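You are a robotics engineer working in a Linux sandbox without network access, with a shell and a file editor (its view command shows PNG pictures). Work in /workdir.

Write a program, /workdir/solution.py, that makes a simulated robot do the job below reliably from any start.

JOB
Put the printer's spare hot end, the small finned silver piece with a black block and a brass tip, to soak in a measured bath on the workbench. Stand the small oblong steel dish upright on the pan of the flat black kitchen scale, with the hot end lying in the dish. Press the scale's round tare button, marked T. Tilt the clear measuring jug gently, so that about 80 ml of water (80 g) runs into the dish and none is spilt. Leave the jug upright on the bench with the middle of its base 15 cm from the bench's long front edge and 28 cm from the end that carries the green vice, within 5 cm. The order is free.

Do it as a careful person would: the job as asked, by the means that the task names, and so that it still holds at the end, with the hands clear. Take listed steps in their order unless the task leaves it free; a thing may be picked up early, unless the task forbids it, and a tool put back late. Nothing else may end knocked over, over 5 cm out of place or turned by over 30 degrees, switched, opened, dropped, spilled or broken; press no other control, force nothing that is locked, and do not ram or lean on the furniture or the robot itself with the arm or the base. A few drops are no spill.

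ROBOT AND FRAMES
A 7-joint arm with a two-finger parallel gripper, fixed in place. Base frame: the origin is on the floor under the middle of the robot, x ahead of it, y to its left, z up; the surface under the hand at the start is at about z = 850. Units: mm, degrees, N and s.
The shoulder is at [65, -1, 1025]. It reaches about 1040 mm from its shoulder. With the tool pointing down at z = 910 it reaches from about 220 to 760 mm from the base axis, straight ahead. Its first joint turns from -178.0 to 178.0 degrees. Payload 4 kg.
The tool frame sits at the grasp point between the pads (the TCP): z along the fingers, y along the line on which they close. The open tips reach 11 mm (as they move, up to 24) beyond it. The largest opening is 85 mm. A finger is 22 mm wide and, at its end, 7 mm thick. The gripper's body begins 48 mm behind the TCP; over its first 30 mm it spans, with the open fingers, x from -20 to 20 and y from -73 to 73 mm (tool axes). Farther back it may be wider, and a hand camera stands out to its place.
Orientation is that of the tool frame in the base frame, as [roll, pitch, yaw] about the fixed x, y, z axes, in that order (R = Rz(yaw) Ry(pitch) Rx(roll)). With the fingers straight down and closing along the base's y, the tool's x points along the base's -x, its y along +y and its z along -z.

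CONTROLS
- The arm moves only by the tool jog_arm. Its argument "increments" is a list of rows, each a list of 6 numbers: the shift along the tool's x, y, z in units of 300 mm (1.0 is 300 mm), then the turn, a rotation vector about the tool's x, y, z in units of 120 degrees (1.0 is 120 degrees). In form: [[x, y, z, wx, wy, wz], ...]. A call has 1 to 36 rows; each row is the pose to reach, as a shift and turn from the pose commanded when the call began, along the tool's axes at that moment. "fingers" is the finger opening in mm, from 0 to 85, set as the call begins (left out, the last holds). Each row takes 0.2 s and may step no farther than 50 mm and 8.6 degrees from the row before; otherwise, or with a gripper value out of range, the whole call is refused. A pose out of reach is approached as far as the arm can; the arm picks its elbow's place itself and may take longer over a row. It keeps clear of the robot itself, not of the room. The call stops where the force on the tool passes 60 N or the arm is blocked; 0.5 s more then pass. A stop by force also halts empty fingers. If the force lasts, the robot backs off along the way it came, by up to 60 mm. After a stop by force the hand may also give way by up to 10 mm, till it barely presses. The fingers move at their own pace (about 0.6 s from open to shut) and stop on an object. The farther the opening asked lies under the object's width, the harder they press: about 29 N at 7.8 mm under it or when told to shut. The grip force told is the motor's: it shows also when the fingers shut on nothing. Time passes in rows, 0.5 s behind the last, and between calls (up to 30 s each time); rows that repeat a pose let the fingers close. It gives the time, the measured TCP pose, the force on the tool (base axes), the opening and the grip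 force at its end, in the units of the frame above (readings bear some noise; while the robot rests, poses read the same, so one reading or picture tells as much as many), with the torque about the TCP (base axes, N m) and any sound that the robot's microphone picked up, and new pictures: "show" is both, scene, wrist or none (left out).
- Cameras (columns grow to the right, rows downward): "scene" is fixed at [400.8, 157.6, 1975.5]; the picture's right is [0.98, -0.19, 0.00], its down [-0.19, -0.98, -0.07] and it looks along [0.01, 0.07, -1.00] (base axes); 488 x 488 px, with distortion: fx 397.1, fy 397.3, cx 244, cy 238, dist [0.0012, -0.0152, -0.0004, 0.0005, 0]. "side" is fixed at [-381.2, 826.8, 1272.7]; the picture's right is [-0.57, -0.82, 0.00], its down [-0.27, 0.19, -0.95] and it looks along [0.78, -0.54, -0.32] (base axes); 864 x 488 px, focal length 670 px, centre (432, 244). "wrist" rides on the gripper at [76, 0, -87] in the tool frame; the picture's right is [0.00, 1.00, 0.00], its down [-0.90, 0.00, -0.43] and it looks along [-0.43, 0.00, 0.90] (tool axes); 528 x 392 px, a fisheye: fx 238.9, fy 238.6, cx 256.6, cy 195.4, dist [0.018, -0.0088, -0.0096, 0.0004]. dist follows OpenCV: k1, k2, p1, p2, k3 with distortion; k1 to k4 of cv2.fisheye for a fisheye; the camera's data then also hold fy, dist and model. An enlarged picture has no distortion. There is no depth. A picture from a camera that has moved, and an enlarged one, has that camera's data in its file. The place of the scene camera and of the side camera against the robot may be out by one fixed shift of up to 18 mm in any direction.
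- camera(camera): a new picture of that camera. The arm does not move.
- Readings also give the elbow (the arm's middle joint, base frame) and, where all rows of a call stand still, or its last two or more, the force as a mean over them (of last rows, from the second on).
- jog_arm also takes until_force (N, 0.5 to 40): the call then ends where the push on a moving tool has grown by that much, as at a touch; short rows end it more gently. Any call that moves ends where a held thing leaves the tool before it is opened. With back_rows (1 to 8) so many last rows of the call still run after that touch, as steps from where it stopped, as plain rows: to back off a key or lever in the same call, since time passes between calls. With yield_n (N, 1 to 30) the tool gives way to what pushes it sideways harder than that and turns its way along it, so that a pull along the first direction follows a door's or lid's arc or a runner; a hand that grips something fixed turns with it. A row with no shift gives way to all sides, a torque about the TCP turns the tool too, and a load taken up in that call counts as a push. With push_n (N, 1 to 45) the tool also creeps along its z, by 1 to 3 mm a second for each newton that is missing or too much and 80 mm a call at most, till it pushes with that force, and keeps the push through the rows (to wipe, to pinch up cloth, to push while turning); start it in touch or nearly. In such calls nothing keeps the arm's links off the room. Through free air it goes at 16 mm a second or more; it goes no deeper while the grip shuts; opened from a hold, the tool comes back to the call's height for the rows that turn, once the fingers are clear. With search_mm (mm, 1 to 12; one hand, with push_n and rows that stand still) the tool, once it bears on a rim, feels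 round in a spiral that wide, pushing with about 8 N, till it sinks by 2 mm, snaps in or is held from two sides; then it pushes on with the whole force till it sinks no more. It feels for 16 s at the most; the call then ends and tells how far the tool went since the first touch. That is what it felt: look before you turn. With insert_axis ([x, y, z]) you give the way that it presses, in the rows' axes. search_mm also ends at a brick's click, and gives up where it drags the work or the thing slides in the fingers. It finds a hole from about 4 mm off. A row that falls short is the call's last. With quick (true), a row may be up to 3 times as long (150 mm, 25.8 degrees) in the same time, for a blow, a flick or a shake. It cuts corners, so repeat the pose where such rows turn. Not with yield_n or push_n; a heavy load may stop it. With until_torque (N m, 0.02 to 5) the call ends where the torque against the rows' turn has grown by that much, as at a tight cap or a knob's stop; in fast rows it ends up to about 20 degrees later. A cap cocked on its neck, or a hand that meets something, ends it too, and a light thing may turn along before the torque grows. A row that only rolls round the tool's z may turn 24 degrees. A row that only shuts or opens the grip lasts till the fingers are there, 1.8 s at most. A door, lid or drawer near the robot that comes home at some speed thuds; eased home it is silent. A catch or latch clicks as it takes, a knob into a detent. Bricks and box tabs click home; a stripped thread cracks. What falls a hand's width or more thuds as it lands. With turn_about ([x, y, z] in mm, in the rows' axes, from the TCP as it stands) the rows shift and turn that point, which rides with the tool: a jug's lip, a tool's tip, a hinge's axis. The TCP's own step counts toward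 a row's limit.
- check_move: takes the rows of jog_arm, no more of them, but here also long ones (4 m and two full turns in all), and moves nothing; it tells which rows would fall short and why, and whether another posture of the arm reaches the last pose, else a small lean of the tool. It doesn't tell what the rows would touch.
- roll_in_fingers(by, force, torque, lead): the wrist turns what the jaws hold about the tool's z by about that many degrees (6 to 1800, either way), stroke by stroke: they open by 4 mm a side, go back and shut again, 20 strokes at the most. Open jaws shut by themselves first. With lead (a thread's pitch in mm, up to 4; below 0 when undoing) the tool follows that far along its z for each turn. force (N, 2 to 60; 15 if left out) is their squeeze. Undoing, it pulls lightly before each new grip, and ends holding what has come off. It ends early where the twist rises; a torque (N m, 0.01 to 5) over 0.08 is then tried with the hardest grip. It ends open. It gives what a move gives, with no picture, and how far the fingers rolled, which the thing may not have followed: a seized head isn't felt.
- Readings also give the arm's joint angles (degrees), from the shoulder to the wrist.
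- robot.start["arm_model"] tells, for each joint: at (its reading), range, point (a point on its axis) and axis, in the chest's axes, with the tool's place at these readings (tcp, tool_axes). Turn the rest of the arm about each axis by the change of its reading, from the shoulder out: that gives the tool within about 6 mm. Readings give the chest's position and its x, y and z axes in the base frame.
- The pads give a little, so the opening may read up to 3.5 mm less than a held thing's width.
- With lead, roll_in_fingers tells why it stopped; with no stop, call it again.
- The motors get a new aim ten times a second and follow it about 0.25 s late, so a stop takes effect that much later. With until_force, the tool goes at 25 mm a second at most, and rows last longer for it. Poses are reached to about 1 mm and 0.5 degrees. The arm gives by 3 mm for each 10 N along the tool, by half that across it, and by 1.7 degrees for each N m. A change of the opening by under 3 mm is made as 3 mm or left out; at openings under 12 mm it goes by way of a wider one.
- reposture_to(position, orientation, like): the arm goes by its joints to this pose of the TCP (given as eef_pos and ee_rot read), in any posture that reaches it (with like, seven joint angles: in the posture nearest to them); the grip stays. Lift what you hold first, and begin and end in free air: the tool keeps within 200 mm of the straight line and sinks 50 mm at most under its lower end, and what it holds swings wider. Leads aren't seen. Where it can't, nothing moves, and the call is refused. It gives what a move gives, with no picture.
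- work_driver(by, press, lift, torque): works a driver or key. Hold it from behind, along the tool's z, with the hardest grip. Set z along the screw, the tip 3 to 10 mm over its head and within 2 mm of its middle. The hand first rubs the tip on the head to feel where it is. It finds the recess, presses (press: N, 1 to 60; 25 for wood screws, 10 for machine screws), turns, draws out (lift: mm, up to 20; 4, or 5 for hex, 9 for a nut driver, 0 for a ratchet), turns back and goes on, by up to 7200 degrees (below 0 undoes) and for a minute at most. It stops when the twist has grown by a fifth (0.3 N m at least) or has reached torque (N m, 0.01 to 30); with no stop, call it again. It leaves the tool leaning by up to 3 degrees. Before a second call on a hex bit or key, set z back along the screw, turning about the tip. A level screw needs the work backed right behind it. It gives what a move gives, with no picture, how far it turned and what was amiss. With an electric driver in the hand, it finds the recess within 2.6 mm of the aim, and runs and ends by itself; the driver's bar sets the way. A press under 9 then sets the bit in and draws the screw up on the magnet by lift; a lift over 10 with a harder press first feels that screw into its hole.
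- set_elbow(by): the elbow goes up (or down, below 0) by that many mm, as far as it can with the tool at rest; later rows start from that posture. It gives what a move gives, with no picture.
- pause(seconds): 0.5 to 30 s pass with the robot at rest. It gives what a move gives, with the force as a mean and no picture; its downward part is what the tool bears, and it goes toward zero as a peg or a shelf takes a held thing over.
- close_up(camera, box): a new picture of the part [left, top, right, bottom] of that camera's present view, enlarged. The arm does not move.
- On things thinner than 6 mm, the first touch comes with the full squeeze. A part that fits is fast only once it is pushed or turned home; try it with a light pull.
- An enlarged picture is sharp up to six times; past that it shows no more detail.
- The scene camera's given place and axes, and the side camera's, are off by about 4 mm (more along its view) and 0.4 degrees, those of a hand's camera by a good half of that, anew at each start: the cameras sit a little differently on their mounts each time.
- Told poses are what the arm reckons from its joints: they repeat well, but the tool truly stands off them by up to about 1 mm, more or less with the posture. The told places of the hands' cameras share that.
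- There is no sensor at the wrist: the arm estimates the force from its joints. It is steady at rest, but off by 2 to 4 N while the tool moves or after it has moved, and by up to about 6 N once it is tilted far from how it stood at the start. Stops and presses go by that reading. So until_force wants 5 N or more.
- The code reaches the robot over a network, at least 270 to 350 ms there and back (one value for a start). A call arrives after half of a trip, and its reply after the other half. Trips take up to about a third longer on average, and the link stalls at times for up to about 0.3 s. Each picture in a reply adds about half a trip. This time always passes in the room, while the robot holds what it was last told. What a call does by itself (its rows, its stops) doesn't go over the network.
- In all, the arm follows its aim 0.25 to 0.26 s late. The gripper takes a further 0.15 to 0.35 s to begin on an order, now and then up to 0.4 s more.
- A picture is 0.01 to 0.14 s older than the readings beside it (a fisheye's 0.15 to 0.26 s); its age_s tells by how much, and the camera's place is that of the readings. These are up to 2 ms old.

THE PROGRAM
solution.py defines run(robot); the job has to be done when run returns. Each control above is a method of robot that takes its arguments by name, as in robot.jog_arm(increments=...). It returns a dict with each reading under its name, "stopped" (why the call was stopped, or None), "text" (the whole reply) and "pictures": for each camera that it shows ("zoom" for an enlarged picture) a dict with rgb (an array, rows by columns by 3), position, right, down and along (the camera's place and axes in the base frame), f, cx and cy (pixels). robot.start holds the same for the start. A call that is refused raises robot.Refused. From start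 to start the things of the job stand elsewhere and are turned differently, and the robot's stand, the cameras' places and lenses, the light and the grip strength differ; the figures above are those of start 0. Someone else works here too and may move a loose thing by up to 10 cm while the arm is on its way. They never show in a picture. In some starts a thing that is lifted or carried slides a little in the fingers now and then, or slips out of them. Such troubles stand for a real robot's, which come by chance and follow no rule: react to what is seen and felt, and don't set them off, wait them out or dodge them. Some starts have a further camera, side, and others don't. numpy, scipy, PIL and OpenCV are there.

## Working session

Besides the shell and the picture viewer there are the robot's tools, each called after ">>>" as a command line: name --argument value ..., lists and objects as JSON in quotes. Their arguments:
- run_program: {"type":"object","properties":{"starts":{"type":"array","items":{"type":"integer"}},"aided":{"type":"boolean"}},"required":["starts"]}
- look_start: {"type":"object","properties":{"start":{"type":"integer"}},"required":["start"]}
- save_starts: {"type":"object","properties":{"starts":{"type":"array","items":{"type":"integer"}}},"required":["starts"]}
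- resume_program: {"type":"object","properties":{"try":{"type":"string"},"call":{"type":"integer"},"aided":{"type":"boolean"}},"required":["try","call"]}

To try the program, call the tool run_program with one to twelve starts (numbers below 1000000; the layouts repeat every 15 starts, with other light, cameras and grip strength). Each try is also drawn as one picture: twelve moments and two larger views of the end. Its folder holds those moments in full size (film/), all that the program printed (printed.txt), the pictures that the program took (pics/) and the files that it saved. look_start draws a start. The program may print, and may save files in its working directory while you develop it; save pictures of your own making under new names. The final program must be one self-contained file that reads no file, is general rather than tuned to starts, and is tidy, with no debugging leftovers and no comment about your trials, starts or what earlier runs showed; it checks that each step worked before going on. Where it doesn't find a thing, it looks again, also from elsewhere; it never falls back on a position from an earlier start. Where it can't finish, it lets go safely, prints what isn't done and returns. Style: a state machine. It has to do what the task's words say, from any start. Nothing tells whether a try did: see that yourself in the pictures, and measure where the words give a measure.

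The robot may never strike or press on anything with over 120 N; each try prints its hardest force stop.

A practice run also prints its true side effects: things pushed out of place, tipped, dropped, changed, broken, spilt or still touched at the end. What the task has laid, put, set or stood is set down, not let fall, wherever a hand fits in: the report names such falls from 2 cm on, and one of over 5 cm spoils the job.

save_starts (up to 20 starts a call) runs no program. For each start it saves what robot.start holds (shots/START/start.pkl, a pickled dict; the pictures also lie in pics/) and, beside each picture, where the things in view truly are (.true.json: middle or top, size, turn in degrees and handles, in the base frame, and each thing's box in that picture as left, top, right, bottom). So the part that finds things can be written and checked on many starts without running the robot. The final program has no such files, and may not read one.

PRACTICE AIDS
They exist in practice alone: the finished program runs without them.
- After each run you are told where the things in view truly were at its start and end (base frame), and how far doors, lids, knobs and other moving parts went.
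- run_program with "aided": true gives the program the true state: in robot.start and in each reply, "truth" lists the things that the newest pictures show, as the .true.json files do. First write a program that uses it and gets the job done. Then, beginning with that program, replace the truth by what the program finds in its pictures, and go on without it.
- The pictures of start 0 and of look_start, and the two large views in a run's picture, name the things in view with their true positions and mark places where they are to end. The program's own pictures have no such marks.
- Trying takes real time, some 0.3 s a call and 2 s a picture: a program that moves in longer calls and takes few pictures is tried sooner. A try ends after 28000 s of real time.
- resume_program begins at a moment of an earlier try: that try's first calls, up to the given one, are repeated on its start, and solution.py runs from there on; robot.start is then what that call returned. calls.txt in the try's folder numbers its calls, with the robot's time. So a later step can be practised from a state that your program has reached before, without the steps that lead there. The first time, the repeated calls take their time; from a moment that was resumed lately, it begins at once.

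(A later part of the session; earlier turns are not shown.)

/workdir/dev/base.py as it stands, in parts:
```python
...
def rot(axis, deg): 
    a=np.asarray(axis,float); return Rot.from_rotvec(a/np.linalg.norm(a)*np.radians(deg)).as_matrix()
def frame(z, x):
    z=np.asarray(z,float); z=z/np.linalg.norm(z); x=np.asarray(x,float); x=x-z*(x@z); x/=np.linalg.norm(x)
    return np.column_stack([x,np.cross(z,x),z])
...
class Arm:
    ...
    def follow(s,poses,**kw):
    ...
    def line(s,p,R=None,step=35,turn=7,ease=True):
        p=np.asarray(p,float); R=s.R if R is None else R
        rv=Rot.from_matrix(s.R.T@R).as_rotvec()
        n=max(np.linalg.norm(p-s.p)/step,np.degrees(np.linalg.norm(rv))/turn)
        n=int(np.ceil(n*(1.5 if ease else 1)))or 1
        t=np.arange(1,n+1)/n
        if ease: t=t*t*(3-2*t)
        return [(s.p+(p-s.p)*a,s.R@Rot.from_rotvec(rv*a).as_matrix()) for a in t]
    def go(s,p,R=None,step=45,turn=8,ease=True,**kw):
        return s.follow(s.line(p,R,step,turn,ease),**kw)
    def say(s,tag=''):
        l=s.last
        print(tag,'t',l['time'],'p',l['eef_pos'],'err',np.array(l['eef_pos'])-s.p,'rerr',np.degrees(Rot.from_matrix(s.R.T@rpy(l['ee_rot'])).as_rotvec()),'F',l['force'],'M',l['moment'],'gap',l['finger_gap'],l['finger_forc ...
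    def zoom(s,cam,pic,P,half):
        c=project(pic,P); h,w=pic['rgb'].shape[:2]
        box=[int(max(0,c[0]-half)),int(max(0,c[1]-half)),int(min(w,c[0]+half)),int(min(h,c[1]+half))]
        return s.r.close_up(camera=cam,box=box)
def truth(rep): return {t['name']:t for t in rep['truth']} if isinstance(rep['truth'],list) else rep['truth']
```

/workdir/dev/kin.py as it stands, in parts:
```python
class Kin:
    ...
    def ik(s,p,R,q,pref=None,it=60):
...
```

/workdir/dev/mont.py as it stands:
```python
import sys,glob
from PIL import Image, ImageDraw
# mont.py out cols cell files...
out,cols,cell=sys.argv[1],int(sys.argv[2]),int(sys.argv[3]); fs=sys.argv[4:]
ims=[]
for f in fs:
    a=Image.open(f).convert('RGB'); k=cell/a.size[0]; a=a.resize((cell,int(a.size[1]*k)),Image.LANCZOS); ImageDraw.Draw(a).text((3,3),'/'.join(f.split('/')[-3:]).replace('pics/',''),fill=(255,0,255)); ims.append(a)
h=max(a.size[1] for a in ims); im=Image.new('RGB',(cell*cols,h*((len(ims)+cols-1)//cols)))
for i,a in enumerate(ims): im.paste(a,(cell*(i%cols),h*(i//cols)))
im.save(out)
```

```bash
cd /workdir; sed -e "s/'name': 'measuring jug', //; s/'size': \[173.0, 120.0, 145.0\], //" runs/004_start5/printed.txt | cut -c1-215 | head -32; ls runs/004_start5/pics | grep png | tr '\n' ' '
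```

```text
ik [-20.86  24.44  -9.59 109.81  89.99 -46.9  -52.43] 0.0034890207619661406
repost t 9.5 p [644.3, 105.1, 1059.8] err [ 0.68 -0.11 -0.46] rerr [-0.04  0.1  -0.17] F [-0.3, 1.6, -0.4] M [-0.1, 0.13, -0.3] gap 85.1 0.1 q [-20.9, 24.6, -9.7, 109.8, 89.7, -46.9, -52.0] elb [221.1, -67.2, 1408.1
time: 9.5
eef_pos: [644.3, 105.1, 1059.8]
ee_rot: [179.6, -65.1, 45.4]
force: [-0.3, 1.6, -0.4]
moment: [-0.1, 0.13, -0.3]
finger_gap: 85.1
finger_force: 0.1
joint angles: [-20.9, 24.6, -9.7, 109.8, 89.7, -46.9, -52.0]
elbow: [221.1, -67.2, 1408.1]
chest position: [0.0, -0.0, 1024.8]
chest axes: [[1.0, 0.0, 0.0], [0.0, 1.0, 0.0], [0.0, 0.0, 1.0]]
pre t 11.5 p [662.7, 124.7, 987.4] err [-0.15  0.27 -0.18] rerr [ 0.06  0.   -0.17] F [0.0, -0.3, 0.3] M [0.22, 0.07, -0.08] gap 36.3 0.0 q [-18.2, 34.1, -10.8, 111.4, 77.7, -44.7, -36.0] elb [281.9, -79.0, 1374.2] 
in t 14.0 p [705.5, 165.8, 960.5] err [ 0.36 -0.93  0.81] rerr [ 0.19  0.1  -0.04] F [-0.8, -3.8, -0.2] M [0.27, -0.16, 0.08] gap 36.1 0.0 q [-12.5, 40.6, -12.0, 104.9, 72.1, -40.4, -33.5] elb [325.1, -64.1, 1345.1]
grip t 16.5 p [703.8, 169.4, 959.5] err [-1.34  2.67 -0.19] rerr [0.69 0.22 0.84] F [-2.5, 0.9, 0.3] M [0.5, 0.43, 0.03] gap 10.3 22.5 q [-12.4, 40.8, -12.3, 105.0, 72.1, -40.5, -34.2] elb [326.0, -63.9, 1344.1] Non
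  JUG grip {'centre': [653.0, 233.0, 922.0], 'yaw': -41.0, 'tilt': 0, 'foot_top_z': [850.0, 995.0], 'handles': [[714.0, 181.0, 930.0]]}
lift t 20.5 p [705.8, 166.1, 1019.4] err [ 0.66 -0.63 -0.29] rerr [-0.15  0.   -0.21] F [-0.6, 0.6, -11.8] M [-0.28, -0.65, -0.33] gap 14.1 23.1 q [-13.1, 34.1, -13.2, 102.6, 81.2, -37.6, -46.6] elb [286.8, -59.1, 1
  JUG lift {'centre': [658.0, 222.0, 967.0], 'yaw': -39.0, 'tilt': 11, 'foot_top_z': [876.0, 1057.0], 'handles': [[719.0, 174.0, 989.0]]}
wait t 30.1 p [705.7, 166.2, 1019.2] err [ 0.56 -0.53 -0.49] rerr [-0.15 -0.1  -0.21] F [-0.4, 0.7, -11.7] M [-0.29, -0.64, -0.31] gap 14.1 22.4 q [-13.1, 34.1, -13.2, 102.6, 81.1, -37.6, -46.6] elb [286.8, -59.1, 1
  JUG wait {'centre': [658.0, 222.0, 966.0], 'yaw': -39.0, 'tilt': 11, 'foot_top_z': [876.0, 1057.0], 'handles': [[719.0, 174.0, 989.0]]}
down t 34.5 p [706.2, 164.7, 961.8] err [ 1.06 -2.03  2.11] rerr [0.46 0.33 1.17] F [0.7, -2.3, -1.7] M [0.13, 0.07, -0.24] gap 9.9 22.3 q [-13.3, 40.8, -12.9, 104.6, 72.7, -40.3, -34.9] elb [325.0, -68.0, 1344.1] N
  JUG free {'centre': [650.0, 230.0, 922.0], 'yaw': -44.0, 'tilt': 0, 'foot_top_z': [850.0, 995.0], 'handles': [[708.0, 174.0, 930.0]]}
pre t 41.8 p [659.5, 123.9, 956.8] err [ 0.1  -0.08  0.7 ] rerr [ 0.1  -0.1  -0.04] F [0.1, 0.4, -1.9] M [0.29, 0.12, -0.26] gap 35.6 0.1 q [-22.9, 51.8, -12.5, 116.5, 62.6, -70.4, -6.2] elb [362.1, -132.9, 1286.1] 
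in t 44.2 p [706.2, 168.7, 950.6] err [ 0.31 -1.78  0.25] rerr [ 0.2  -0.1   0.06] F [-0.9, -3.4, -0.6] M [0.24, 0.17, -0.11] gap 35.2 0.1 q [-16.8, 54.6, -14.7, 108.8, 57.3, -65.2, -7.9] elb [386.0, -104.1, 1270.1]
grip t 47.0 p [705.4, 171.2, 950.4] err [-0.49  0.72  0.05] rerr [ 0.23 -0.04  0.76] F [-0.6, 0.6, -0.8] M [0.45, 0.37, -0.09] gap 9.9 22.9 q [-16.7, 54.6, -15.0, 108.9, 56.9, -65.2, -8.2] elb [386.0, -104.1, 1270.1
  JUG grip {'centre': [651.0, 231.0, 922.0], 'yaw': -43.0, 'tilt': 0, 'foot_top_z': [850.0, 995.0], 'handles': [[710.0, 177.0, 930.0]]}
lift t 51.0 p [706.3, 170.0, 1010.1] err [ 0.41 -0.48 -0.25] rerr [ 0.09  0.21 -0.28] F [-0.8, -0.6, -11.8] M [-0.16, -0.61, -0.32] gap 16.1 22.9 q [-17.7, 46.9, -16.3, 109.3, 58.3, -61.2, -13.9] elb [350.1, -98.0, 
  JUG lift {'centre': [659.0, 220.0, 957.0], 'yaw': -41.0, 'tilt': 18, 'foot_top_z': [861.0, 1054.0], 'handles': [[715.0, 171.0, 989.0]]}
wait t 60.6 p [706.4, 170.6, 1009.7] err [ 0.51  0.12 -0.65] rerr [ 0.09 -0.2  -0.12] F [0.0, -0.9, -11.4] M [-0.05, -0.59, -0.07] gap 16.1 22.6 q [-17.6, 46.6, -16.3, 109.3, 58.4, -60.7, -14.3] elb [348.1, -97.0, 1
  JUG wait {'centre': [659.0, 219.0, 957.0], 'yaw': -41.0, 'tilt': 18, 'foot_top_z': [860.0, 1053.0], 'handles': [[715.0, 171.0, 988.0]]}
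down t 65.1 p [707.0, 169.4, 954.2] err [ 1.11 -1.08  3.85] rerr [0.08 0.1  1.74] F [1.3, -2.3, 1.8] M [0.21, 0.48, -0.18] gap 9.7 22.5 q [-16.6, 54.2, -14.6, 108.8, 57.0, -65.2, -9.9] elb [384.1, -102.0, 1272.1] No
000_scene.png 000_side.png 000_wrist.png 003_wrist.png 004_wrist.png 005_wrist.png 007_scene.png 008_wrist.png 009_scene.png 012_scene.png 013_side.png 018_scene.png 019_wrist.png 020_wrist.png 021_wrist.png 023_scene.png 024_wrist.png 025_scene.png 028_scene.png 029_side.png 034_scene.png 035_wrist.png 036_wrist.png 038_wrist.png 039_scene.png 040_wrist.png 041_scene.png 044_scene.png 045_side.png 050_scene.png 
```

View /workdir/runs/004_start5/film.png

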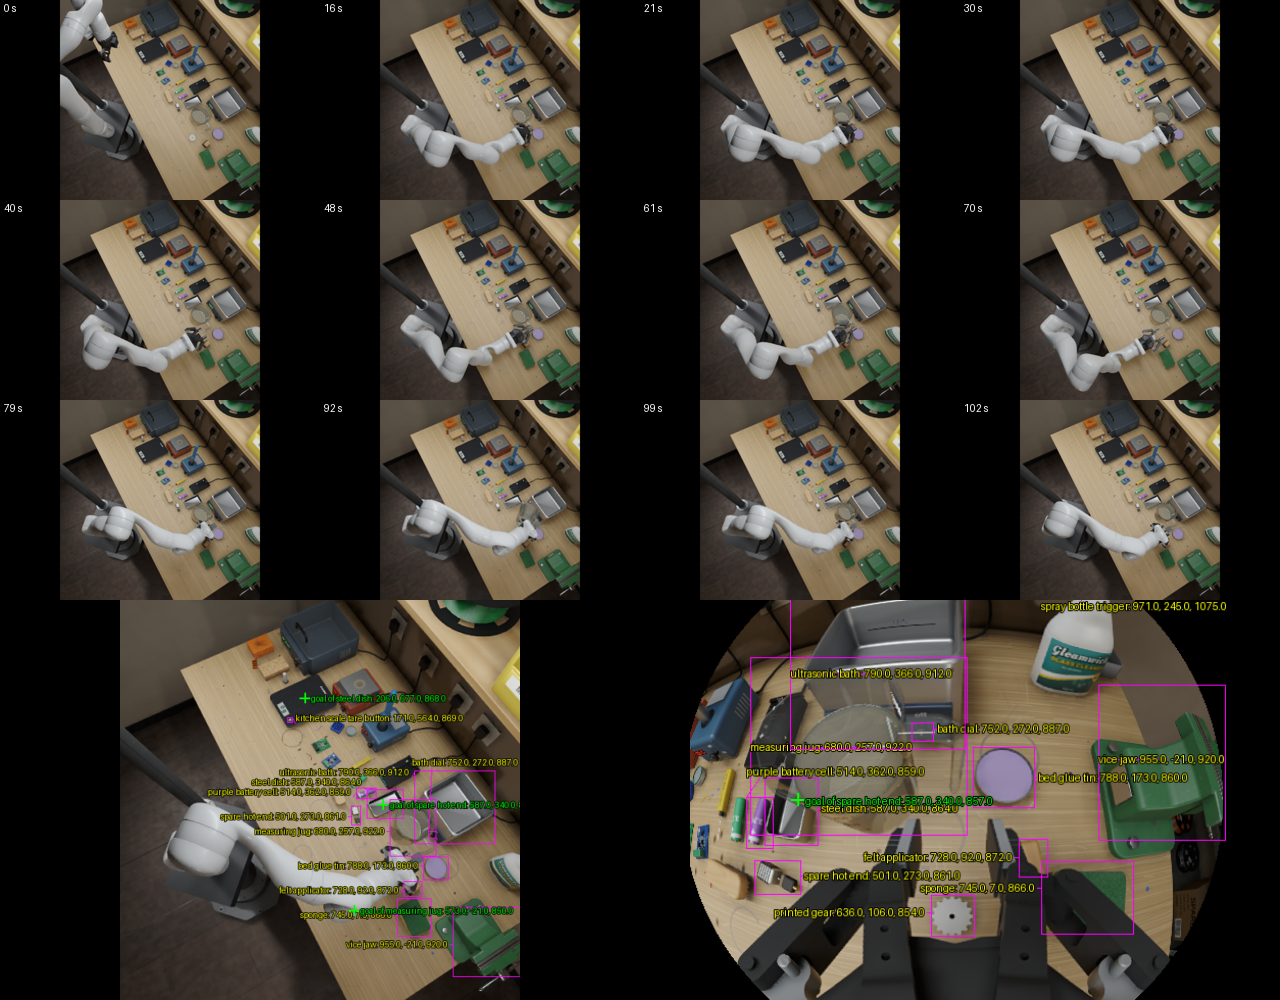

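```bash
cd /workdir; python3 dev/mont.py dev/m0.png 3 700 runs/004_start5/pics/{003_wrist,004_wrist,008_wrist,013_side,029_side,045_side}.png
```

```text
(no output)
```

View /workdir/dev/m0.png

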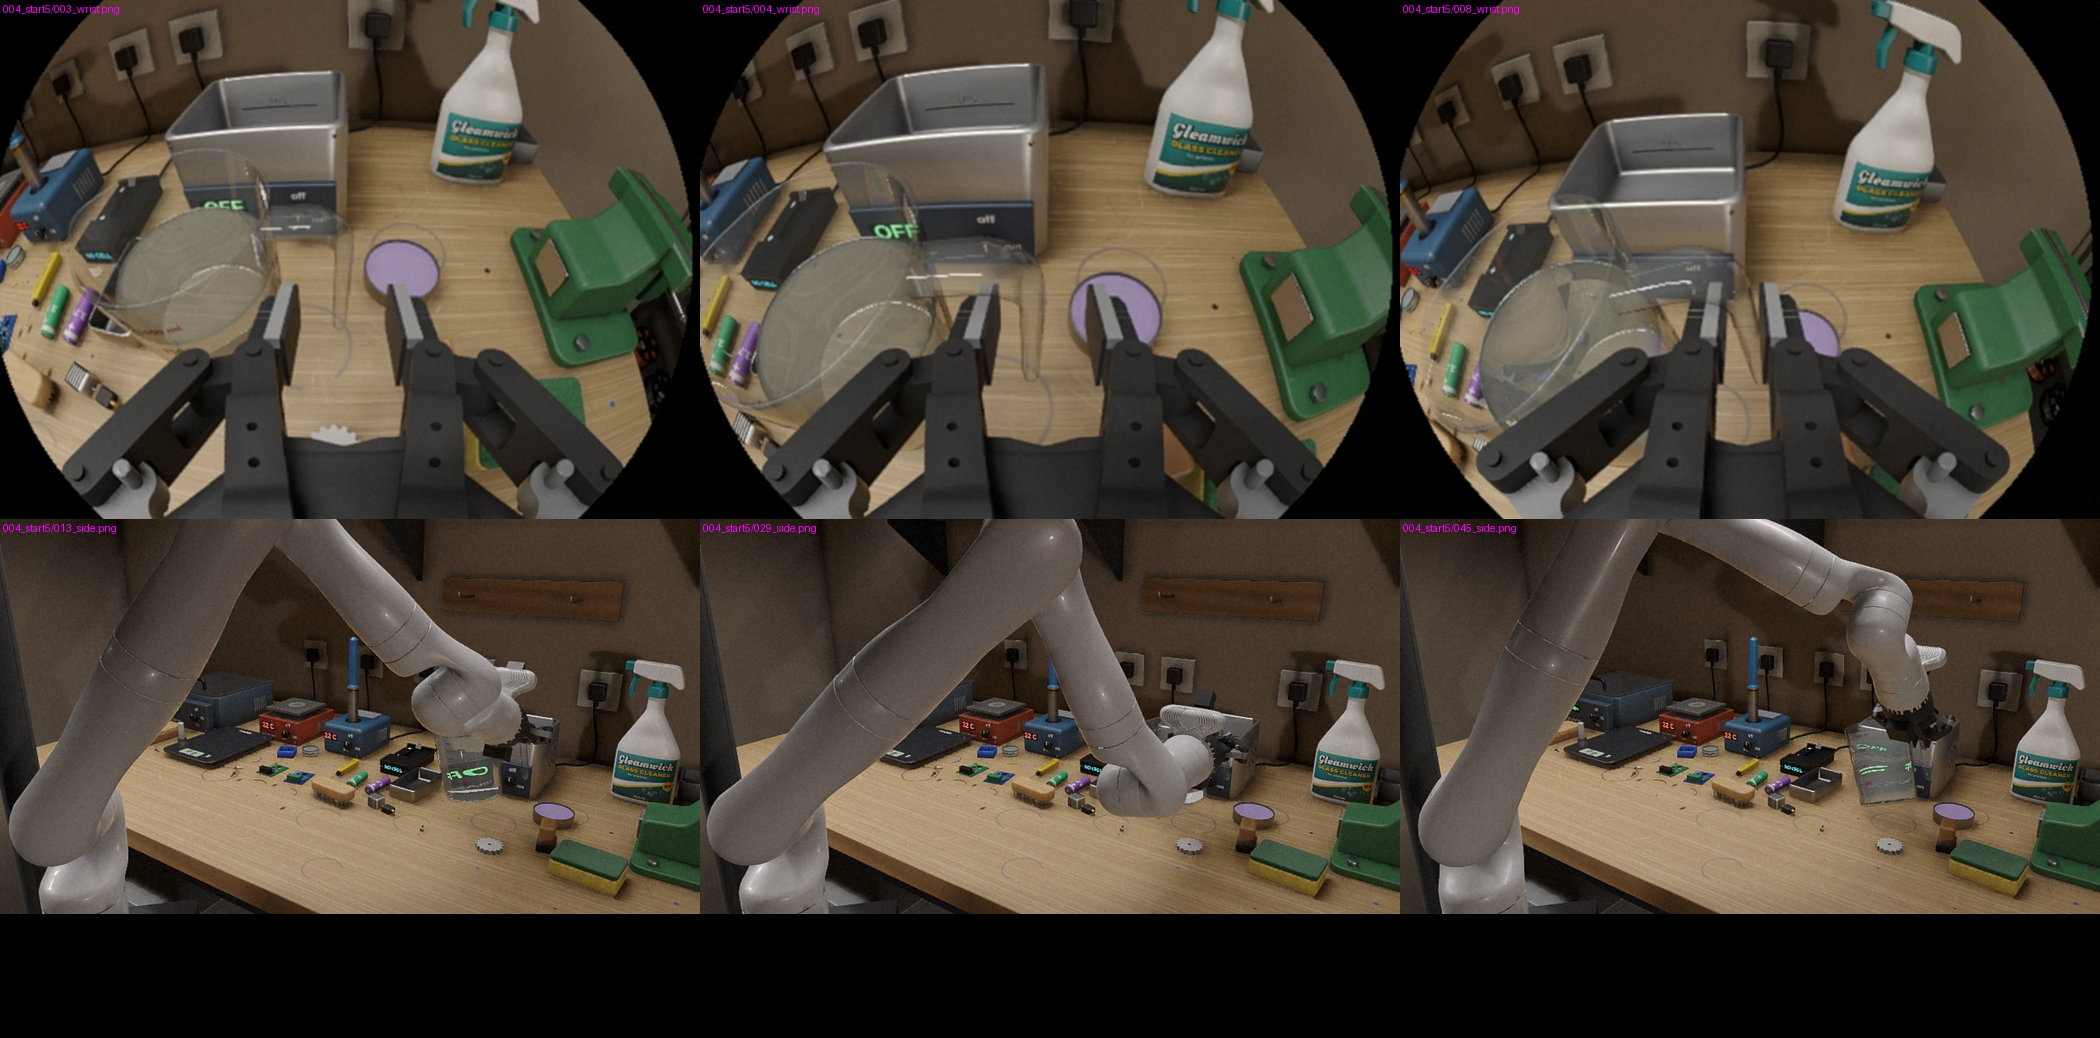

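```bash
cd /workdir; cat > dev/e4.py <<'E'
def jugsay(a,tag):
    for c in ('wrist','scene','side'):
        r=a.r.camera(camera=c); t=truth(r).get('measuring jug')
        if t: break
    print('  JUG',tag,t and [t[k] for k in ('centre','yaw','tilt','handles')]); return t
def repost(a,K,p,R,like):
    q,e=K.ik(p,R,like,pref=np.array(like,float)); print('ik',q,e)
    a.last=a.r.reposture_to(position=[float(x) for x in p],orientation=[float(x) for x in Rot.from_matrix(R).as_euler('xyz',degrees=True)],like=[float(x) for x in q]); a.p,a.R=np.array(p),R
    a.say('repost')
def run(robot):
    a=Arm(robot); K=Kin(robot.start); T=truth(robot.start)
    t=T['measuring jug']
    first=True
    for az,lean,depth in [(35,20,12),(60,10,14),(90,0,16)]:
        print('=====',az,lean,depth)
        e=rot(Z,t['yaw'])@[1,0,0]; ax=np.array(t['centre'])-13.5*e; ax[2]=850
        n=rot(Z,-az)@e; tg=np.cross(Z,n)
        up=Z*np.cos(.06)+n*np.sin(.06)
        h=ax+n*(58.5-depth*.06)+Z*(145-depth)
        z=-up*np.cos(np.radians(lean))+tg*np.sin(np.radians(lean)); R=frame(z,tg)
        if first: repost(a,K,h-100*z,R,[10,45,0,50,0,70,0]); first=False
        a.go(h-60*z,R,fingers=30,show='wrist'); a.say('pre')
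        a.go(h,R,step=15,show='wrist'); a.say('in')
        a.follow([(a.p,a.R)]*5,fingers=0); a.say('grip'); jugsay(a,'grip')
        p0=a.p.copy()
        a.go(a.p+60*Z,step=8); a.say('lift'); jugsay(a,'lift')
        a.last=robot.pause(seconds=8); a.say('wait'); t=jugsay(a,'wait'); robot.camera(camera='side')
        if t['tilt']<12:
            a.go(a.p+20*Z,rot(V,-22)@R,step=8,turn=3); a.say('tilt'); jugsay(a,'tilt')
            a.last=robot.pause(seconds=8); a.say('wait'); t=jugsay(a,'wait')
            a.go(a.p-20*Z,R,step=8,turn=3); a.say('back'); jugsay(a,'back')
        a.go(p0,step=8); a.say('down')
        a.follow([(a.p,a.R)]*5,fingers=30); a.go(a.p-60*z,step=15); t=jugsay(a,'free')
E
cat dev/base.py dev/kin.py dev/e4.py > solution.py
```

```text
(no output)
```

>>> run_program --starts '[5]' --aided true

```text
start 5: the program ran to its end; ended at 150 s after 58 calls; force stops 0; side effects: none; picture: runs/005_start5/film.png
truly, at the start (base frame, mm): spare hot end middle [501.0, 273.0, 861.0], turned -60.0 degrees; steel dish middle [587.0, 340.0, 864.0], turned -139.0 degrees; kitchen scale tare button middle [171.0, 564.0, 869.0], slid to -0.0 (shut 0.0, open 2.0); measuring jug middle [650.0, 226.0, 922.0], turned -45.0 degrees; workbench top [368.0, 382.0, 850.0], turned -135.0 degrees; kitchen scale pan top [206.0, 677.0, 868.0], turned -45.0 degrees; green circuit board middle [311.0, 502.0, 858.0], turned -135.0 degrees; blue circuit board middle [364.0, 449.0, 858.0], turned -125.0 degrees
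truly, at the end (base frame, mm): spare hot end middle [501.0, 273.0, 861.0], turned -60.0 degrees; steel dish middle [587.0, 340.0, 864.0], turned -139.0 degrees; kitchen scale tare button middle [171.0, 564.0, 869.0], slid to -0.0 (shut 0.0, open 2.0); measuring jug middle [654.0, 215.0, 922.0], turned -52.0 degrees; workbench top [368.0, 382.0, 850.0], turned -135.0 degrees; kitchen scale pan top [206.0, 677.0, 868.0], turned -45.0 degrees; small bolt middle [550.0, 187.0, 854.0], turned 65.0 degrees; printed gear middle [636.0, 106.0, 854.0], turned -135.0 degrees; bath dial middle [752.0, 272.0, 887.0], turned to 0.0 degrees (shut 0.0, open 120.0); felt applicator middle [728.0, 92.0, 872.0], turned -125.0 degrees; bed glue tin middle [788.0, 173.0, 860.0], turned -135.0 degrees; purple battery cell middle [514.0, 362.0, 859.0], turned -142.0 degrees; nail brush middle [417.0, 332.0, 867.0], turned -53.0 degrees; sponge middle [745.0, 7.0, 866.0]; ultrasonic bath middle [790.0, 366.0, 912.0], turned -135.0 degrees; green battery cell middle [479.0, 397.0, 859.0], turned -130.0 degrees
truly, parts that move: kitchen scale tare button slides from 0 (shut) to 2 (open) mm: -0 at the start, -0 to -0 on the way, -0 at the end; bath dial turns from 0 (shut) to 120 (open) degrees: 0 at the start, 0 to 0 on the way, 0 at the end; spray bottle trigger turns from 0 (shut) to 20 (open) degrees: -0 at the start, -0 to -0 on the way, -0 at the end
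0, 0, [[707.0, 155.0, 930.0]]]
===== 90 0 16
pre t 104.2 p [600.6, 187.6, 1039.4] err [ 0.11 -0.44  0.51] rerr [0.06 0.11 0.09] F [1.3, -0.1, 0.4] M [0.1, 0.15, -0.03] gap 29.9 0.1 q [24.4, 34.9, 12.3, 59.4, -8.4, 83.1, -63.8] elb [283.0, 95.0, 1369.0] None
in t 106.5 p [603.5, 190.2, 979.4] err [ 0.26 -0.16  0.4 ] rerr [ 0.06  0.1  -0.01] F [0.0, 0.5, 1.6] M [-0.21, 0.02, 0.12] gap 29.9 0.0 q [24.6, 36.9, 11.8, 67.0, -8.8, 73.7, -63.1] elb [293.0, 101.0, 1361.0] None
grip t 109.0 p [603.3, 191.1, 979.4] err [0.06 0.74 0.4 ] rerr [ 0.16  0.09 -0.11] F [0.0, 2.4, 0.3] M [-0.03, 0.12, -0.01] gap 5.3 21.8 q [24.7, 36.8, 11.7, 67.0, -8.8, 73.6, -63.1] elb [291.9, 101.0, 1361.1] None
  JUG grip [[655.0, 216.0, 922.0], -52.0, 0, [[705.0, 153.0, 930.0]]]
lift t 112.8 p [603.1, 190.1, 1038.7] err [-0.14 -0.26 -0.3 ] rerr [-0.04  0.01  0.1 ] F [-0.6, -0.1, -9.9] M [-0.29, 0.39, -0.16] gap 5.3 21.2 q [24.3, 35.5, 12.1, 58.4, -8.5, 83.7, -63.9] elb [286.0, 96.0, 1366.8] None
  JUG lift [[654.0, 214.0, 980.0], -52.0, 1, [[704.0, 151.0, 987.0]]]
wait t 122.2 p [602.9, 190.0, 1038.5] err [-0.34 -0.36 -0.5 ] rerr [-0.04  0.    0.  ] F [-0.1, 0.1, -9.5] M [-0.43, 0.49, -0.07] gap 5.3 21.7 q [24.3, 35.5, 12.1, 58.5, -8.4, 83.6, -63.9] elb [286.0, 96.0, 1366.8] None
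  JUG wait [[654.0, 214.0, 980.0], -52.0, 1, [[704.0, 151.0, 987.0]]]
tilt t 126.7 p [602.9, 190.4, 1059.0] err [-0.34  0.04  0.  ] rerr [-0.06 -0.41  0.05] F [0.9, -0.8, -9.9] M [-0.11, 0.36, 0.06] gap 5.3 21.3 q [40.7, 29.8, 19.2, 69.4, 10.4, 71.4, -76.6] elb [223.0, 132.8, 1389.0] None
  JUG tilt [[669.0, 201.0, 1012.0], -52.0, 21, [[713.0, 143.0, 1047.0]]]
wait t 136.1 p [603.1, 190.3, 1058.8] err [-0.14 -0.06 -0.2 ] rerr [-0.16 -0.41  0.05] F [1.1, -0.9, -10.2] M [-0.09, 0.38, 0.08] gap 5.3 22.2 q [40.7, 29.8, 19.2, 69.4, 10.4, 71.4, -76.6] elb [224.0, 132.8, 1388.8] None
  JUG wait [[669.0, 201.0, 1011.0], -52.0, 21, [[713.0, 143.0, 1047.0]]]
back t 140.2 p [603.2, 190.7, 1038.9] err [-0.04  0.34 -0.1 ] rerr [-0.04  0.31  0.08] F [0.7, 0.0, -8.5] M [-0.33, 0.58, -0.01] gap 5.3 21.8 q [24.6, 35.4, 12.2, 58.6, -8.2, 83.4, -64.2] elb [284.8, 97.0, 1366.9] None
  JUG back [[655.0, 215.0, 980.0], -52.0, 1, [[704.0, 151.0, 988.0]]]
down t 144.1 p [602.8, 190.3, 980.8] err [-0.44 -0.06  1.8 ] rerr [0.46 0.11 0.09] F [0.0, -1.0, -3.5] M [-0.18, 0.4, -0.06] gap 5.3 21.7 q [24.6, 36.4, 11.7, 67.6, -8.8, 73.1, -63.2] elb [289.9, 98.8, 1362.9] None
  JUG free [[654.0, 215.0, 922.0], -52.0, 0, [[704.0, 151.0, 930.0]]]
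```

```bash
cd /workdir; cat runs/005_start5/printed.txt | sed -e 's/ elb .*\] / /' | cut -c1-200
```

```text
===== 35 20 12
ik [14.61 23.03 -2.02 75.22 -0.3  61.52 -6.84] 0.13245397946150628
repost t 6.1 p [617.8, 166.6, 1076.1] err [ 0.02 -0.56 -0.7 ] rerr [0.09 0.05 0.14] F [0.1, -0.1, 0.1] M [0.07, 0.18, 0.05] gap 85.1 0.1 q [15.3, 22.9, -0.7, 75.5, -1.2, 61.3, -6.2] None
pre t 7.9 p [630.3, 171.8, 1039.5] err [-0.57  0.05  0.22] rerr [ 0.13 -0.16  0.06] F [1.1, -1.5, -0.5] M [0.12, 0.42, 0.13] gap 30.4 0.0 q [15.5, 25.9, -0.7, 77.6, -1.1, 56.5, -6.4] None
in t 10.1 p [651.0, 178.7, 983.0] err [0.51 0.06 0.  ] rerr [ 0.13 -0.26  0.06] F [-0.8, -1.3, 0.6] M [0.23, -0.05, -0.03] gap 30.4 0.0 q [15.6, 31.1, -0.8, 79.6, -1.0, 49.2, -6.3] None
grip t 12.7 p [649.8, 180.7, 983.8] err [-0.69  2.06  0.8 ] rerr [ 0.09 -0.17 -0.13] F [-2.0, 0.9, 0.6] M [0.15, -0.01, 0.04] gap 5.3 21.4 q [15.8, 31.0, -0.8, 79.7, -1.0, 49.2, -6.4] None
  JUG grip [[653.0, 225.0, 923.0], -48.0, 0, [[706.0, 165.0, 930.0]]]
lift t 16.5 p [650.6, 178.4, 1041.9] err [ 0.11 -0.24 -1.1 ] rerr [-0.31 -0.07 -0.14] F [-0.2, 0.3, -11.7] M [-0.52, -0.06, -0.15] gap 5.5 22.4 q [16.0, 28.6, -0.5, 72.7, -0.6, 58.5, -6.7] None
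  JUG lift [[654.0, 220.0, 978.0], -47.0, 4, [[709.0, 162.0, 991.0]]]
wait t 26.0 p [650.6, 178.4, 1042.0] err [ 0.11 -0.24 -1.  ] rerr [-0.31 -0.07 -0.14] F [-0.2, 0.3, -11.8] M [-0.53, -0.05, -0.14] gap 5.5 21.7 q [16.0, 28.6, -0.5, 72.7, -0.6, 58.5, -6.7] None
  JUG wait [[654.0, 220.0, 978.0], -47.0, 4, [[709.0, 162.0, 991.0]]]
tilt t 30.5 p [650.7, 177.8, 1062.5] err [ 0.21 -0.84 -0.5 ] rerr [ 0.02 -0.2  -0.21] F [0.4, -1.1, -10.6] M [-0.14, 0.0, 0.0] gap 5.5 21.6 q [34.3, 23.7, 10.3, 84.1, 23.9, 46.4, -25.3] None
  JUG tilt [[672.0, 203.0, 993.0], -47.0, 25, [[720.0, 152.0, 1034.0]]]
wait t 40.0 p [650.6, 178.3, 1062.4] err [ 0.11 -0.34 -0.6 ] rerr [ 0.02 -0.2  -0.21] F [0.3, -0.5, -10.5] M [-0.11, 0.1, -0.01] gap 5.5 22.1 q [34.3, 23.7, 10.3, 84.1, 23.8, 46.4, -25.2] None
  JUG wait [[672.0, 203.0, 993.0], -47.0, 25, [[720.0, 152.0, 1034.0]]]
back t 44.5 p [649.9, 178.9, 1043.2] err [-0.59  0.26  0.2 ] rerr [-0.21  0.03 -0.14] F [-0.6, -0.8, -9.5] M [-0.49, 0.09, -0.11] gap 5.5 22.2 q [15.9, 28.5, -0.6, 72.7, -0.6, 58.5, -6.7] None
  JUG back [[654.0, 221.0, 980.0], -47.0, 4, [[709.0, 162.0, 992.0]]]
down t 48.4 p [650.7, 178.1, 987.0] err [ 0.21 -0.54  4.  ] rerr [ 0.56 -0.05  0.24] F [1.1, -3.1, -1.4] M [-0.01, 0.19, 0.12] gap 5.5 22.2 q [15.1, 30.8, -1.1, 79.6, -1.5, 49.4, -6.0] None
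  JUG free [[654.0, 221.0, 922.0], -47.0, 0, [[709.0, 162.0, 930.0]]]
===== 60 10 14
pre t 56.9 p [616.5, 175.3, 1039.9] err [-0.44 -0.09 -0.08] rerr [ 0.11 -0.08 -0.  ] F [1.4, -0.4, 0.3] M [0.17, 0.31, -0.02] gap 29.9 0.1 q [22.6, 31.0, 6.7, 66.6, -0.9, 72.3, -34.2] None
in t 59.2 p [627.9, 175.9, 980.9] err [-0.03  0.17 -0.1 ] rerr [ 0.13 -0.09 -0.1 ] F [0.1, -0.8, 2.1] M [-0.03, 0.21, 0.18] gap 29.9 0.0 q [22.2, 34.3, 6.5, 71.8, -1.1, 63.8, -33.9] None
grip t 61.9 p [627.6, 177.0, 981.3] err [-0.33  1.27  0.3 ] rerr [ 0.04 -0.19 -0.19] F [-0.1, 1.8, 0.1] M [0.07, 0.15, 0.2] gap 3.5 19.9 q [22.3, 34.4, 6.5, 71.5, -1.1, 64.2, -34.0] None
  JUG grip [[655.0, 219.0, 923.0], -50.0, 0, [[707.0, 157.0, 930.0]]]
lift t 65.8 p [628.0, 175.3, 1040.6] err [ 0.07 -0.43 -0.4 ] rerr [ 0.03  0.11 -0.11] F [-0.4, -0.8, -10.4] M [-0.23, 0.41, 0.04] gap 4.0 20.3 q [22.1, 32.5, 6.7, 63.8, -0.9, 73.5, -33.8] None
  JUG lift [[655.0, 217.0, 982.0], -50.0, 0, [[707.0, 156.0, 989.0]]]
wait t 75.2 p [627.9, 175.5, 1040.5] err [-0.03 -0.23 -0.5 ] rerr [ 0.03  0.11 -0.11] F [-0.5, -0.7, -10.7] M [-0.26, 0.39, 0.03] gap 4.0 20.0 q [22.2, 32.5, 6.7, 63.8, -0.9, 73.5, -33.8] None
  JUG wait [[655.0, 217.0, 981.0], -50.0, 0, [[707.0, 156.0, 989.0]]]
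tilt t 79.7 p [627.7, 175.7, 1061.1] err [-0.23 -0.03  0.1 ] rerr [-0.09 -0.32 -0.06] F [0.8, -0.7, -10.6] M [-0.14, 0.44, 0.13] gap 4.4 20.7 q [39.1, 27.7, 14.9, 75.3, 20.2, 62.2, -49.6] None
  JUG tilt [[671.0, 201.0, 1002.0], -50.0, 22, [[717.0, 146.0, 1039.0]]]
wait t 89.1 p [627.8, 175.5, 1060.9] err [-0.13 -0.23 -0.1 ] rerr [-0.09 -0.32 -0.06] F [0.8, -0.7, -10.7] M [-0.17, 0.41, 0.14] gap 4.4 19.9 q [39.1, 27.7, 14.9, 75.3, 20.2, 62.1, -49.6] None
  JUG wait [[671.0, 201.0, 1002.0], -50.0, 22, [[717.0, 146.0, 1039.0]]]
back t 93.1 p [627.8, 175.6, 1040.5] err [-0.13 -0.13 -0.5 ] rerr [-0.11 -0.08  0.1 ] F [0.3, -0.3, -8.5] M [-0.48, 0.16, 0.02] gap 4.0 20.4 q [22.2, 32.7, 6.8, 63.6, -0.8, 73.8, -34.1] None
  JUG back [[655.0, 217.0, 981.0], -50.0, 0, [[707.0, 156.0, 989.0]]]
down t 97.0 p [627.9, 175.2, 981.6] err [-0.03 -0.53  0.6 ] rerr [-0.01 -0.08  0.1 ] F [1.0, 0.0, -6.1] M [-0.41, 0.5, 0.08] gap 4.0 19.9 q [22.1, 34.3, 6.5, 71.7, -1.1, 64.1, -34.1] None
  JUG free [[656.0, 217.0, 922.0], -50.0, 0, [[707.0, 155.0, 930.0]]]
===== 90 0 16
pre t 104.2 p [600.6, 187.6, 1039.4] err [ 0.11 -0.44  0.51] rerr [0.06 0.11 0.09] F [1.3, -0.1, 0.4] M [0.1, 0.15, -0.03] gap 29.9 0.1 q [24.4, 34.9, 12.3, 59.4, -8.4, 83.1, -63.8] None
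in t 106.5 p [603.5, 190.2, 979.4] err [ 0.26 -0.16  0.4 ] rerr [ 0.06  0.1  -0.01] F [0.0, 0.5, 1.6] M [-0.21, 0.02, 0.12] gap 29.9 0.0 q [24.6, 36.9, 11.8, 67.0, -8.8, 73.7, -63.1] None
grip t 109.0 p [603.3, 191.1, 979.4] err [0.06 0.74 0.4 ] rerr [ 0.16  0.09 -0.11] F [0.0, 2.4, 0.3] M [-0.03, 0.12, -0.01] gap 5.3 21.8 q [24.7, 36.8, 11.7, 67.0, -8.8, 73.6, -63.1] None
  JUG grip [[655.0, 216.0, 922.0], -52.0, 0, [[705.0, 153.0, 930.0]]]
lift t 112.8 p [603.1, 190.1, 1038.7] err [-0.14 -0.26 -0.3 ] rerr [-0.04  0.01  0.1 ] F [-0.6, -0.1, -9.9] M [-0.29, 0.39, -0.16] gap 5.3 21.2 q [24.3, 35.5, 12.1, 58.4, -8.5, 83.7, -63.9] None
  JUG lift [[654.0, 214.0, 980.0], -52.0, 1, [[704.0, 151.0, 987.0]]]
wait t 122.2 p [602.9, 190.0, 1038.5] err [-0.34 -0.36 -0.5 ] rerr [-0.04  0.    0.  ] F [-0.1, 0.1, -9.5] M [-0.43, 0.49, -0.07] gap 5.3 21.7 q [24.3, 35.5, 12.1, 58.5, -8.4, 83.6, -63.9] None
  JUG wait [[654.0, 214.0, 980.0], -52.0, 1, [[704.0, 151.0, 987.0]]]
tilt t 126.7 p [602.9, 190.4, 1059.0] err [-0.34  0.04  0.  ] rerr [-0.06 -0.41  0.05] F [0.9, -0.8, -9.9] M [-0.11, 0.36, 0.06] gap 5.3 21.3 q [40.7, 29.8, 19.2, 69.4, 10.4, 71.4, -76.6] None
  JUG tilt [[669.0, 201.0, 1012.0], -52.0, 21, [[713.0, 143.0, 1047.0]]]
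wait t 136.1 p [603.1, 190.3, 1058.8] err [-0.14 -0.06 -0.2 ] rerr [-0.16 -0.41  0.05] F [1.1, -0.9, -10.2] M [-0.09, 0.38, 0.08] gap 5.3 22.2 q [40.7, 29.8, 19.2, 69.4, 10.4, 71.4, -76.6] None
  JUG wait [[669.0, 201.0, 1011.0], -52.0, 21, [[713.0, 143.0, 1047.0]]]
back t 140.2 p [603.2, 190.7, 1038.9] err [-0.04  0.34 -0.1 ] rerr [-0.04  0.31  0.08] F [0.7, 0.0, -8.5] M [-0.33, 0.58, -0.01] gap 5.3 21.8 q [24.6, 35.4, 12.2, 58.6, -8.2, 83.4, -64.2] None
  JUG back [[655.0, 215.0, 980.0], -52.0, 1, [[704.0, 151.0, 988.0]]]
down t 144.1 p [602.8, 190.3, 980.8] err [-0.44 -0.06  1.8 ] rerr [0.46 0.11 0.09] F [0.0, -1.0, -3.5] M [-0.18, 0.4, -0.06] gap 5.3 21.7 q [24.6, 36.4, 11.7, 67.6, -8.8, 73.1, -63.2] None
  JUG free [[654.0, 215.0, 922.0], -52.0, 0, [[704.0, 151.0, 930.0]]]
```

```bash
cd /workdir; fc-list 2>/dev/null | head -5; find / -iname "*.ttf" -o -iname "*.otf" 2>/dev/null | head; cat > dev/e5.py <<'E'
def repost(a,K,p,R,like):
    q,e=K.ik(p,R,like,pref=np.array(like,float)); print('ik',q,e)
    a.last=a.r.reposture_to(position=[float(x) for x in p],orientation=[float(x) for x in Rot.from_matrix(R).as_euler('xyz',degrees=True)],like=[float(x) for x in q]); a.p,a.R=np.array(p),R
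    a.say('repost')
def hold(a,n=5,**kw): return a.follow([(a.p,a.R)]*n,**kw)
def run(robot):
    a=Arm(robot); K=Kin(robot.start); T=truth(robot.start); SC=robot.start['pictures']['scene']
    pan=np.array(T['kitchen scale pan']['top']); btn=np.array(T['kitchen scale tare button']['handles'][0]); disp=btn-55*U
    def read(tag):
        r=a.zoom('scene',SC,disp,40); print('  zoom',tag)
    d=T['steel dish']; e=rot(Z,d['yaw'])@[1,0,0]; 
    if e@U<0: e=-e
    w=np.cross(Z,e); g=np.array(d['centre'])-29*w; g[2]=850+6+24
    R=frame(-Z,e)
    repost(a,K,np.r_[g[:2],1050],R,[10,45,0,50,0,70,0])
    a.go(g+60*Z,R,fingers=24,show='wrist'); a.go(g,step=15); hold(a,fingers=0,show='wrist'); a.say('dish')
    a.go(g+120*Z); R=frame(-Z,U); g=pan-29*V+30*Z
    a.go(g+100*Z,R,show='wrist'); a.say('over pan')
    a.go(g+8*Z); a.go(g-6*Z,step=3,ease=False,until_force=6); a.say('set'); hold(a,fingers=24); a.go(a.p+90*Z,show='wrist'); read('dish')
    h=T['spare hot end']; e=rot(Z,h['yaw'])@[1,0,0]; g=np.array(h['centre'])-18*e; g[2]=850+3+23
    R=frame(-Z,e); 
    a.go(np.r_[g[:2],1000],R,fingers=42); a.go(g+60*Z,show='wrist'); a.go(g,step=15,show='wrist'); hold(a,fingers=0,show='wrist'); a.say('hot end')
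    a.go(g+120*Z,show='wrist'); R=frame(-Z,U); g=pan-30*U+28*Z
    a.go(g+100*Z,R,show='wrist'); a.go(g+8*Z); a.go(g-6*Z,step=3,ease=False,until_force=6); a.say('lay'); hold(a,fingers=32); a.go(a.p+90*Z,show='wrist'); read('hot end')
    a.go(btn+60*Z,fingers=0,show='wrist'); a.go(btn+32*Z); a.follow(a.line(btn+18*Z,step=2,ease=False),until_force=7); a.say('press'); print(a.last['text']); read('pressed')
    a.go(btn+200*Z); read('tared')
    t=T['measuring jug']; az,lean,depth=57,10,18
    e=rot(Z,t['yaw'])@[1,0,0]; ax=np.array(t['centre'])-13.5*e; ax[2]=850
    n=rot(Z,-az)@e; tg=np.cross(Z,n); up=Z*np.cos(.06)+n*np.sin(.06)
    h=ax+n*(57.5-depth*.06)+Z*(145-depth)
    z=-up*np.cos(np.radians(lean))+tg*np.sin(np.radians(lean)); R=frame(z,tg)
    a.go(h-80*z,R,fingers=30,show='wrist'); a.go(h,step=15); hold(a,fingers=0,show='wrist'); a.say('jug'); print(truth(a.last).get('measuring jug'))
    lip=ax-73*e+143*Z; off=h-lip
    a.go(h+70*Z,step=8); a.say('lift')
    def pose(th):
        Q=rot(V,-th); c,s=np.cos(np.radians(th)),np.sin(np.radians(th))
        L=pan+22*U; L[2]=885+143*c-22*s+max(0,25-th)*2
        return L+Q@off,Q@R
    a.go(*pose(0),step=20,show='wrist'); a.say('at pan'); print(truth(a.last).get('measuring jug'))
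    a.follow([pose(t) for t in np.arange(1,29,1.)],show='wrist'); a.say('28'); print(truth(a.last).get('measuring jug')); read(28); robot.camera(camera='side')
E
cat dev/base.py dev/kin.py dev/e5.py > solution.py
```

```text
(no output)
```

>>> run_program --starts '[10]' --aided true

```text
start 10: the program ran to its end; ended at 96 s after 37 calls; force stops 0; side effects: water jug is still touched; flux dish was dropped, not set down; hot end was dropped, not set down; steel dish was let fall 8 cm into its place; picture: runs/006_start10/film.png
truly, at the start (base frame, mm): spare hot end middle [527.0, 267.0, 861.0], turned -105.0 degrees; steel dish middle [389.0, 216.0, 864.0], turned -23.0 degrees; kitchen scale tare button middle [171.0, 564.0, 869.0], slid to -0.0 (shut 0.0, open 2.0); measuring jug middle [650.0, 226.0, 922.0], turned -45.0 degrees; workbench top [368.0, 382.0, 850.0], turned -135.0 degrees; kitchen scale pan top [206.0, 677.0, 868.0], turned -45.0 degrees; small bolt middle [550.0, 187.0, 854.0], turned 65.0 degrees; nail brush middle [417.0, 332.0, 867.0], turned -53.0 degrees; printed gear middle [636.0, 106.0, 854.0], turned -135.0 degrees; purple battery cell middle [514.0, 362.0, 859.0], turned -142.0 degrees; green battery cell middle [479.0, 397.0, 859.0], turned -130.0 degrees
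truly, at the end (base frame, mm): spare hot end middle [348.0, 276.0, 861.0], turned -35.0 degrees; steel dish middle [198.0, 660.0, 882.0], turned -46.0 degrees; kitchen scale tare button middle [171.0, 564.0, 869.0], slid to -0.0 (shut 0.0, open 2.0); measuring jug middle [303.0, 582.0, 977.0], turned -40.0 degrees; workbench top [368.0, 382.0, 850.0], turned -135.0 degrees; small bolt middle [226.0, 490.0, 854.0], turned -115.0 degrees; green circuit board middle [311.0, 502.0, 858.0], turned -135.0 degrees; half printed block middle [350.0, 591.0, 858.0], turned -108.0 degrees; hot plate dial middle [353.0, 658.0, 880.0], turned to 0.0 degrees (shut 0.0, open 220.0); kitchen scale middle [193.0, 664.0, 859.0], turned -45.0 degrees; solder paste tin middle [404.0, 586.0, 858.0], turned -45.0 degrees; blue circuit board middle [364.0, 449.0, 858.0], turned -125.0 degrees; cordless soldering iron middle [509.0, 594.0, 1029.0], turned -135.0 degrees; reflow hot plate middle [389.0, 743.0, 890.0], turned -135.0 degrees; soldering dial middle [485.0, 533.0, 886.0], turned to 0.0 degrees (shut 0.0, open 220.0); solder wire dispenser middle [458.0, 454.0, 858.0], turned -132.0 degrees
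truly, parts that move: kitchen scale tare button slides from 0 (shut) to 2 (open) mm: -0 at the start, -0 to 1.8 on the way, -0 at the end; soldering dial turns from 0 (shut) to 220 (open) degrees: 0 at the start, 0 to 0 on the way, 0 at the end; dryer dial turns from 0 (shut) to 270 (open) degrees: 0 at the start, 0 to 0 on the way, 0 at the end; hot plate dial turns from 0 (shut) to 220 (open) degrees: 0 at the start, 0 to 0 on the way, 0 at the end; bath dial turns from 0 (shut) to 120 (open) degrees: 0 at the start, 0 to 0 on the way, 0 at the end; sprung charger contact slides from 0 (shut) to 5 (open) mm: -0 at the start, -0 to -0 on the way, -0 at the end
P stopped in row 4: the force on the tool changed by as much as was asked; the commanded pose now lies on the row's line, as far along as the tool got
press t 61.1 p [171.3, 564.1, 905.4] err [0. 0. 0.] rerr [0. 0. 0.] F [-1.1, 0.4, 2.7] M [0.05, -0.06, 0.1] gap 22.1 27.5 q [77.6, 42.3, -2.0, 70.4, 1.3, 66.9, -130.0] elb [125.9, 275.0, 1336.0] stopped in row 4: the force on the tool changed by as much as was asked; the commanded pose now lies on the row's line, as far along as the tool got
time: 61.1
eef_pos: [171.3, 564.1, 905.4]
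ee_rot: [-179.8, 0.4, -50.4]
force: [-1.1, 0.4, 2.7]
moment: [0.05, -0.06, 0.1]
finger_gap: 22.1
finger_force: 27.5
joint angles: [77.6, 42.3, -2.0, 70.4, 1.3, 66.9, -130.0]
elbow: [125.9, 275.0, 1336.0]
joints allow a turn about the tool's z of: [80.0, -340.0]
chest position: [-0.1, -0.2, 1024.8]
chest axes: [[1.0, 0.0, 0.0], [0.0, 1.0, 0.0], [0.0, 0.0, 1.0]]
stopped in row 4: the force on the tool changed by as much as was asked; the commanded pose now lies on the row's line, as far along as the tool got
  zoom pressed
  zoom tared
jug t 73.8 p [628.1, 179.9, 980.7] err [-0.62 -0.46  3.7 ] rerr [-0.44  0.1  -0.31] F [-2.8, 0.5, 4.1] M [0.18, -0.02, 0.0] gap 4.8 25.1 q [18.5, 34.6, -0.5, 71.3, 3.3, 64.0, -32.1] elb [287.9, 71.1, 1371.0] None
{'name': 'measuring jug', 'centre': [652.0, 225.0, 922.0], 'size': [173.0, 120.0, 145.0], 'yaw': -40.0, 'tilt': 0, 'foot_top_z': [850.0, 995.0], 'handles': [[713.0, 173.0, 930.0]]}
lift t 77.7 p [628.8, 180.4, 1049.6] err [0.08 0.04 2.6 ] rerr [-0.77  0.21 -0.12] F [0.3, 0.0, -7.0] M [-0.29, 0.05, -0.07] gap 4.8 25.2 q [18.9, 32.9, -0.3, 61.5, 3.2, 75.5, -31.9] elb [278.1, 68.9, 1378.0] None
at pan t 88.1 p [261.9, 555.4, 1061.8] err [ 0.46  0.76 -0.2 ] rerr [-0.41 -0.08  0.1 ] F [0.2, 0.5, -5.2] M [-0.17, 0.12, -0.05] gap 4.8 25.0 q [73.3, 37.6, -3.9, 51.1, 12.2, 88.1, -88.8] elb [139.0, 244.0, 1359.0] None
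{'name': 'measuring jug', 'centre': [286.0, 600.0, 1003.0], 'size': [173.0, 120.0, 145.0], 'yaw': -41.0, 'tilt': 0, 'foot_top_z': [931.0, 1076.0], 'handles': [[347.0, 548.0, 1011.0]]}
28 t 94.7 p [258.0, 558.2, 1035.0] err [-0.17  0.29 -0.5 ] rerr [-0.71 -0.02 -0.4 ] F [-0.5, 1.6, -5.3] M [-0.24, 0.5, -0.26] gap 4.8 24.8 q [87.5, 53.9, 5.6, 33.4, 28.6, 107.3, -88.4] elb [80.0, 340.1, 1272.0] None
{'name': 'measuring jug', 'centre': [302.0, 582.0, 976.0], 'size': [173.0, 120.0, 145.0], 'yaw': -39.0, 'tilt': 28, 'foot_top_z': [869.0, 1084.0], 'handles': [[355.0, 540.0, 1020.0]]}
  zoom 28
```

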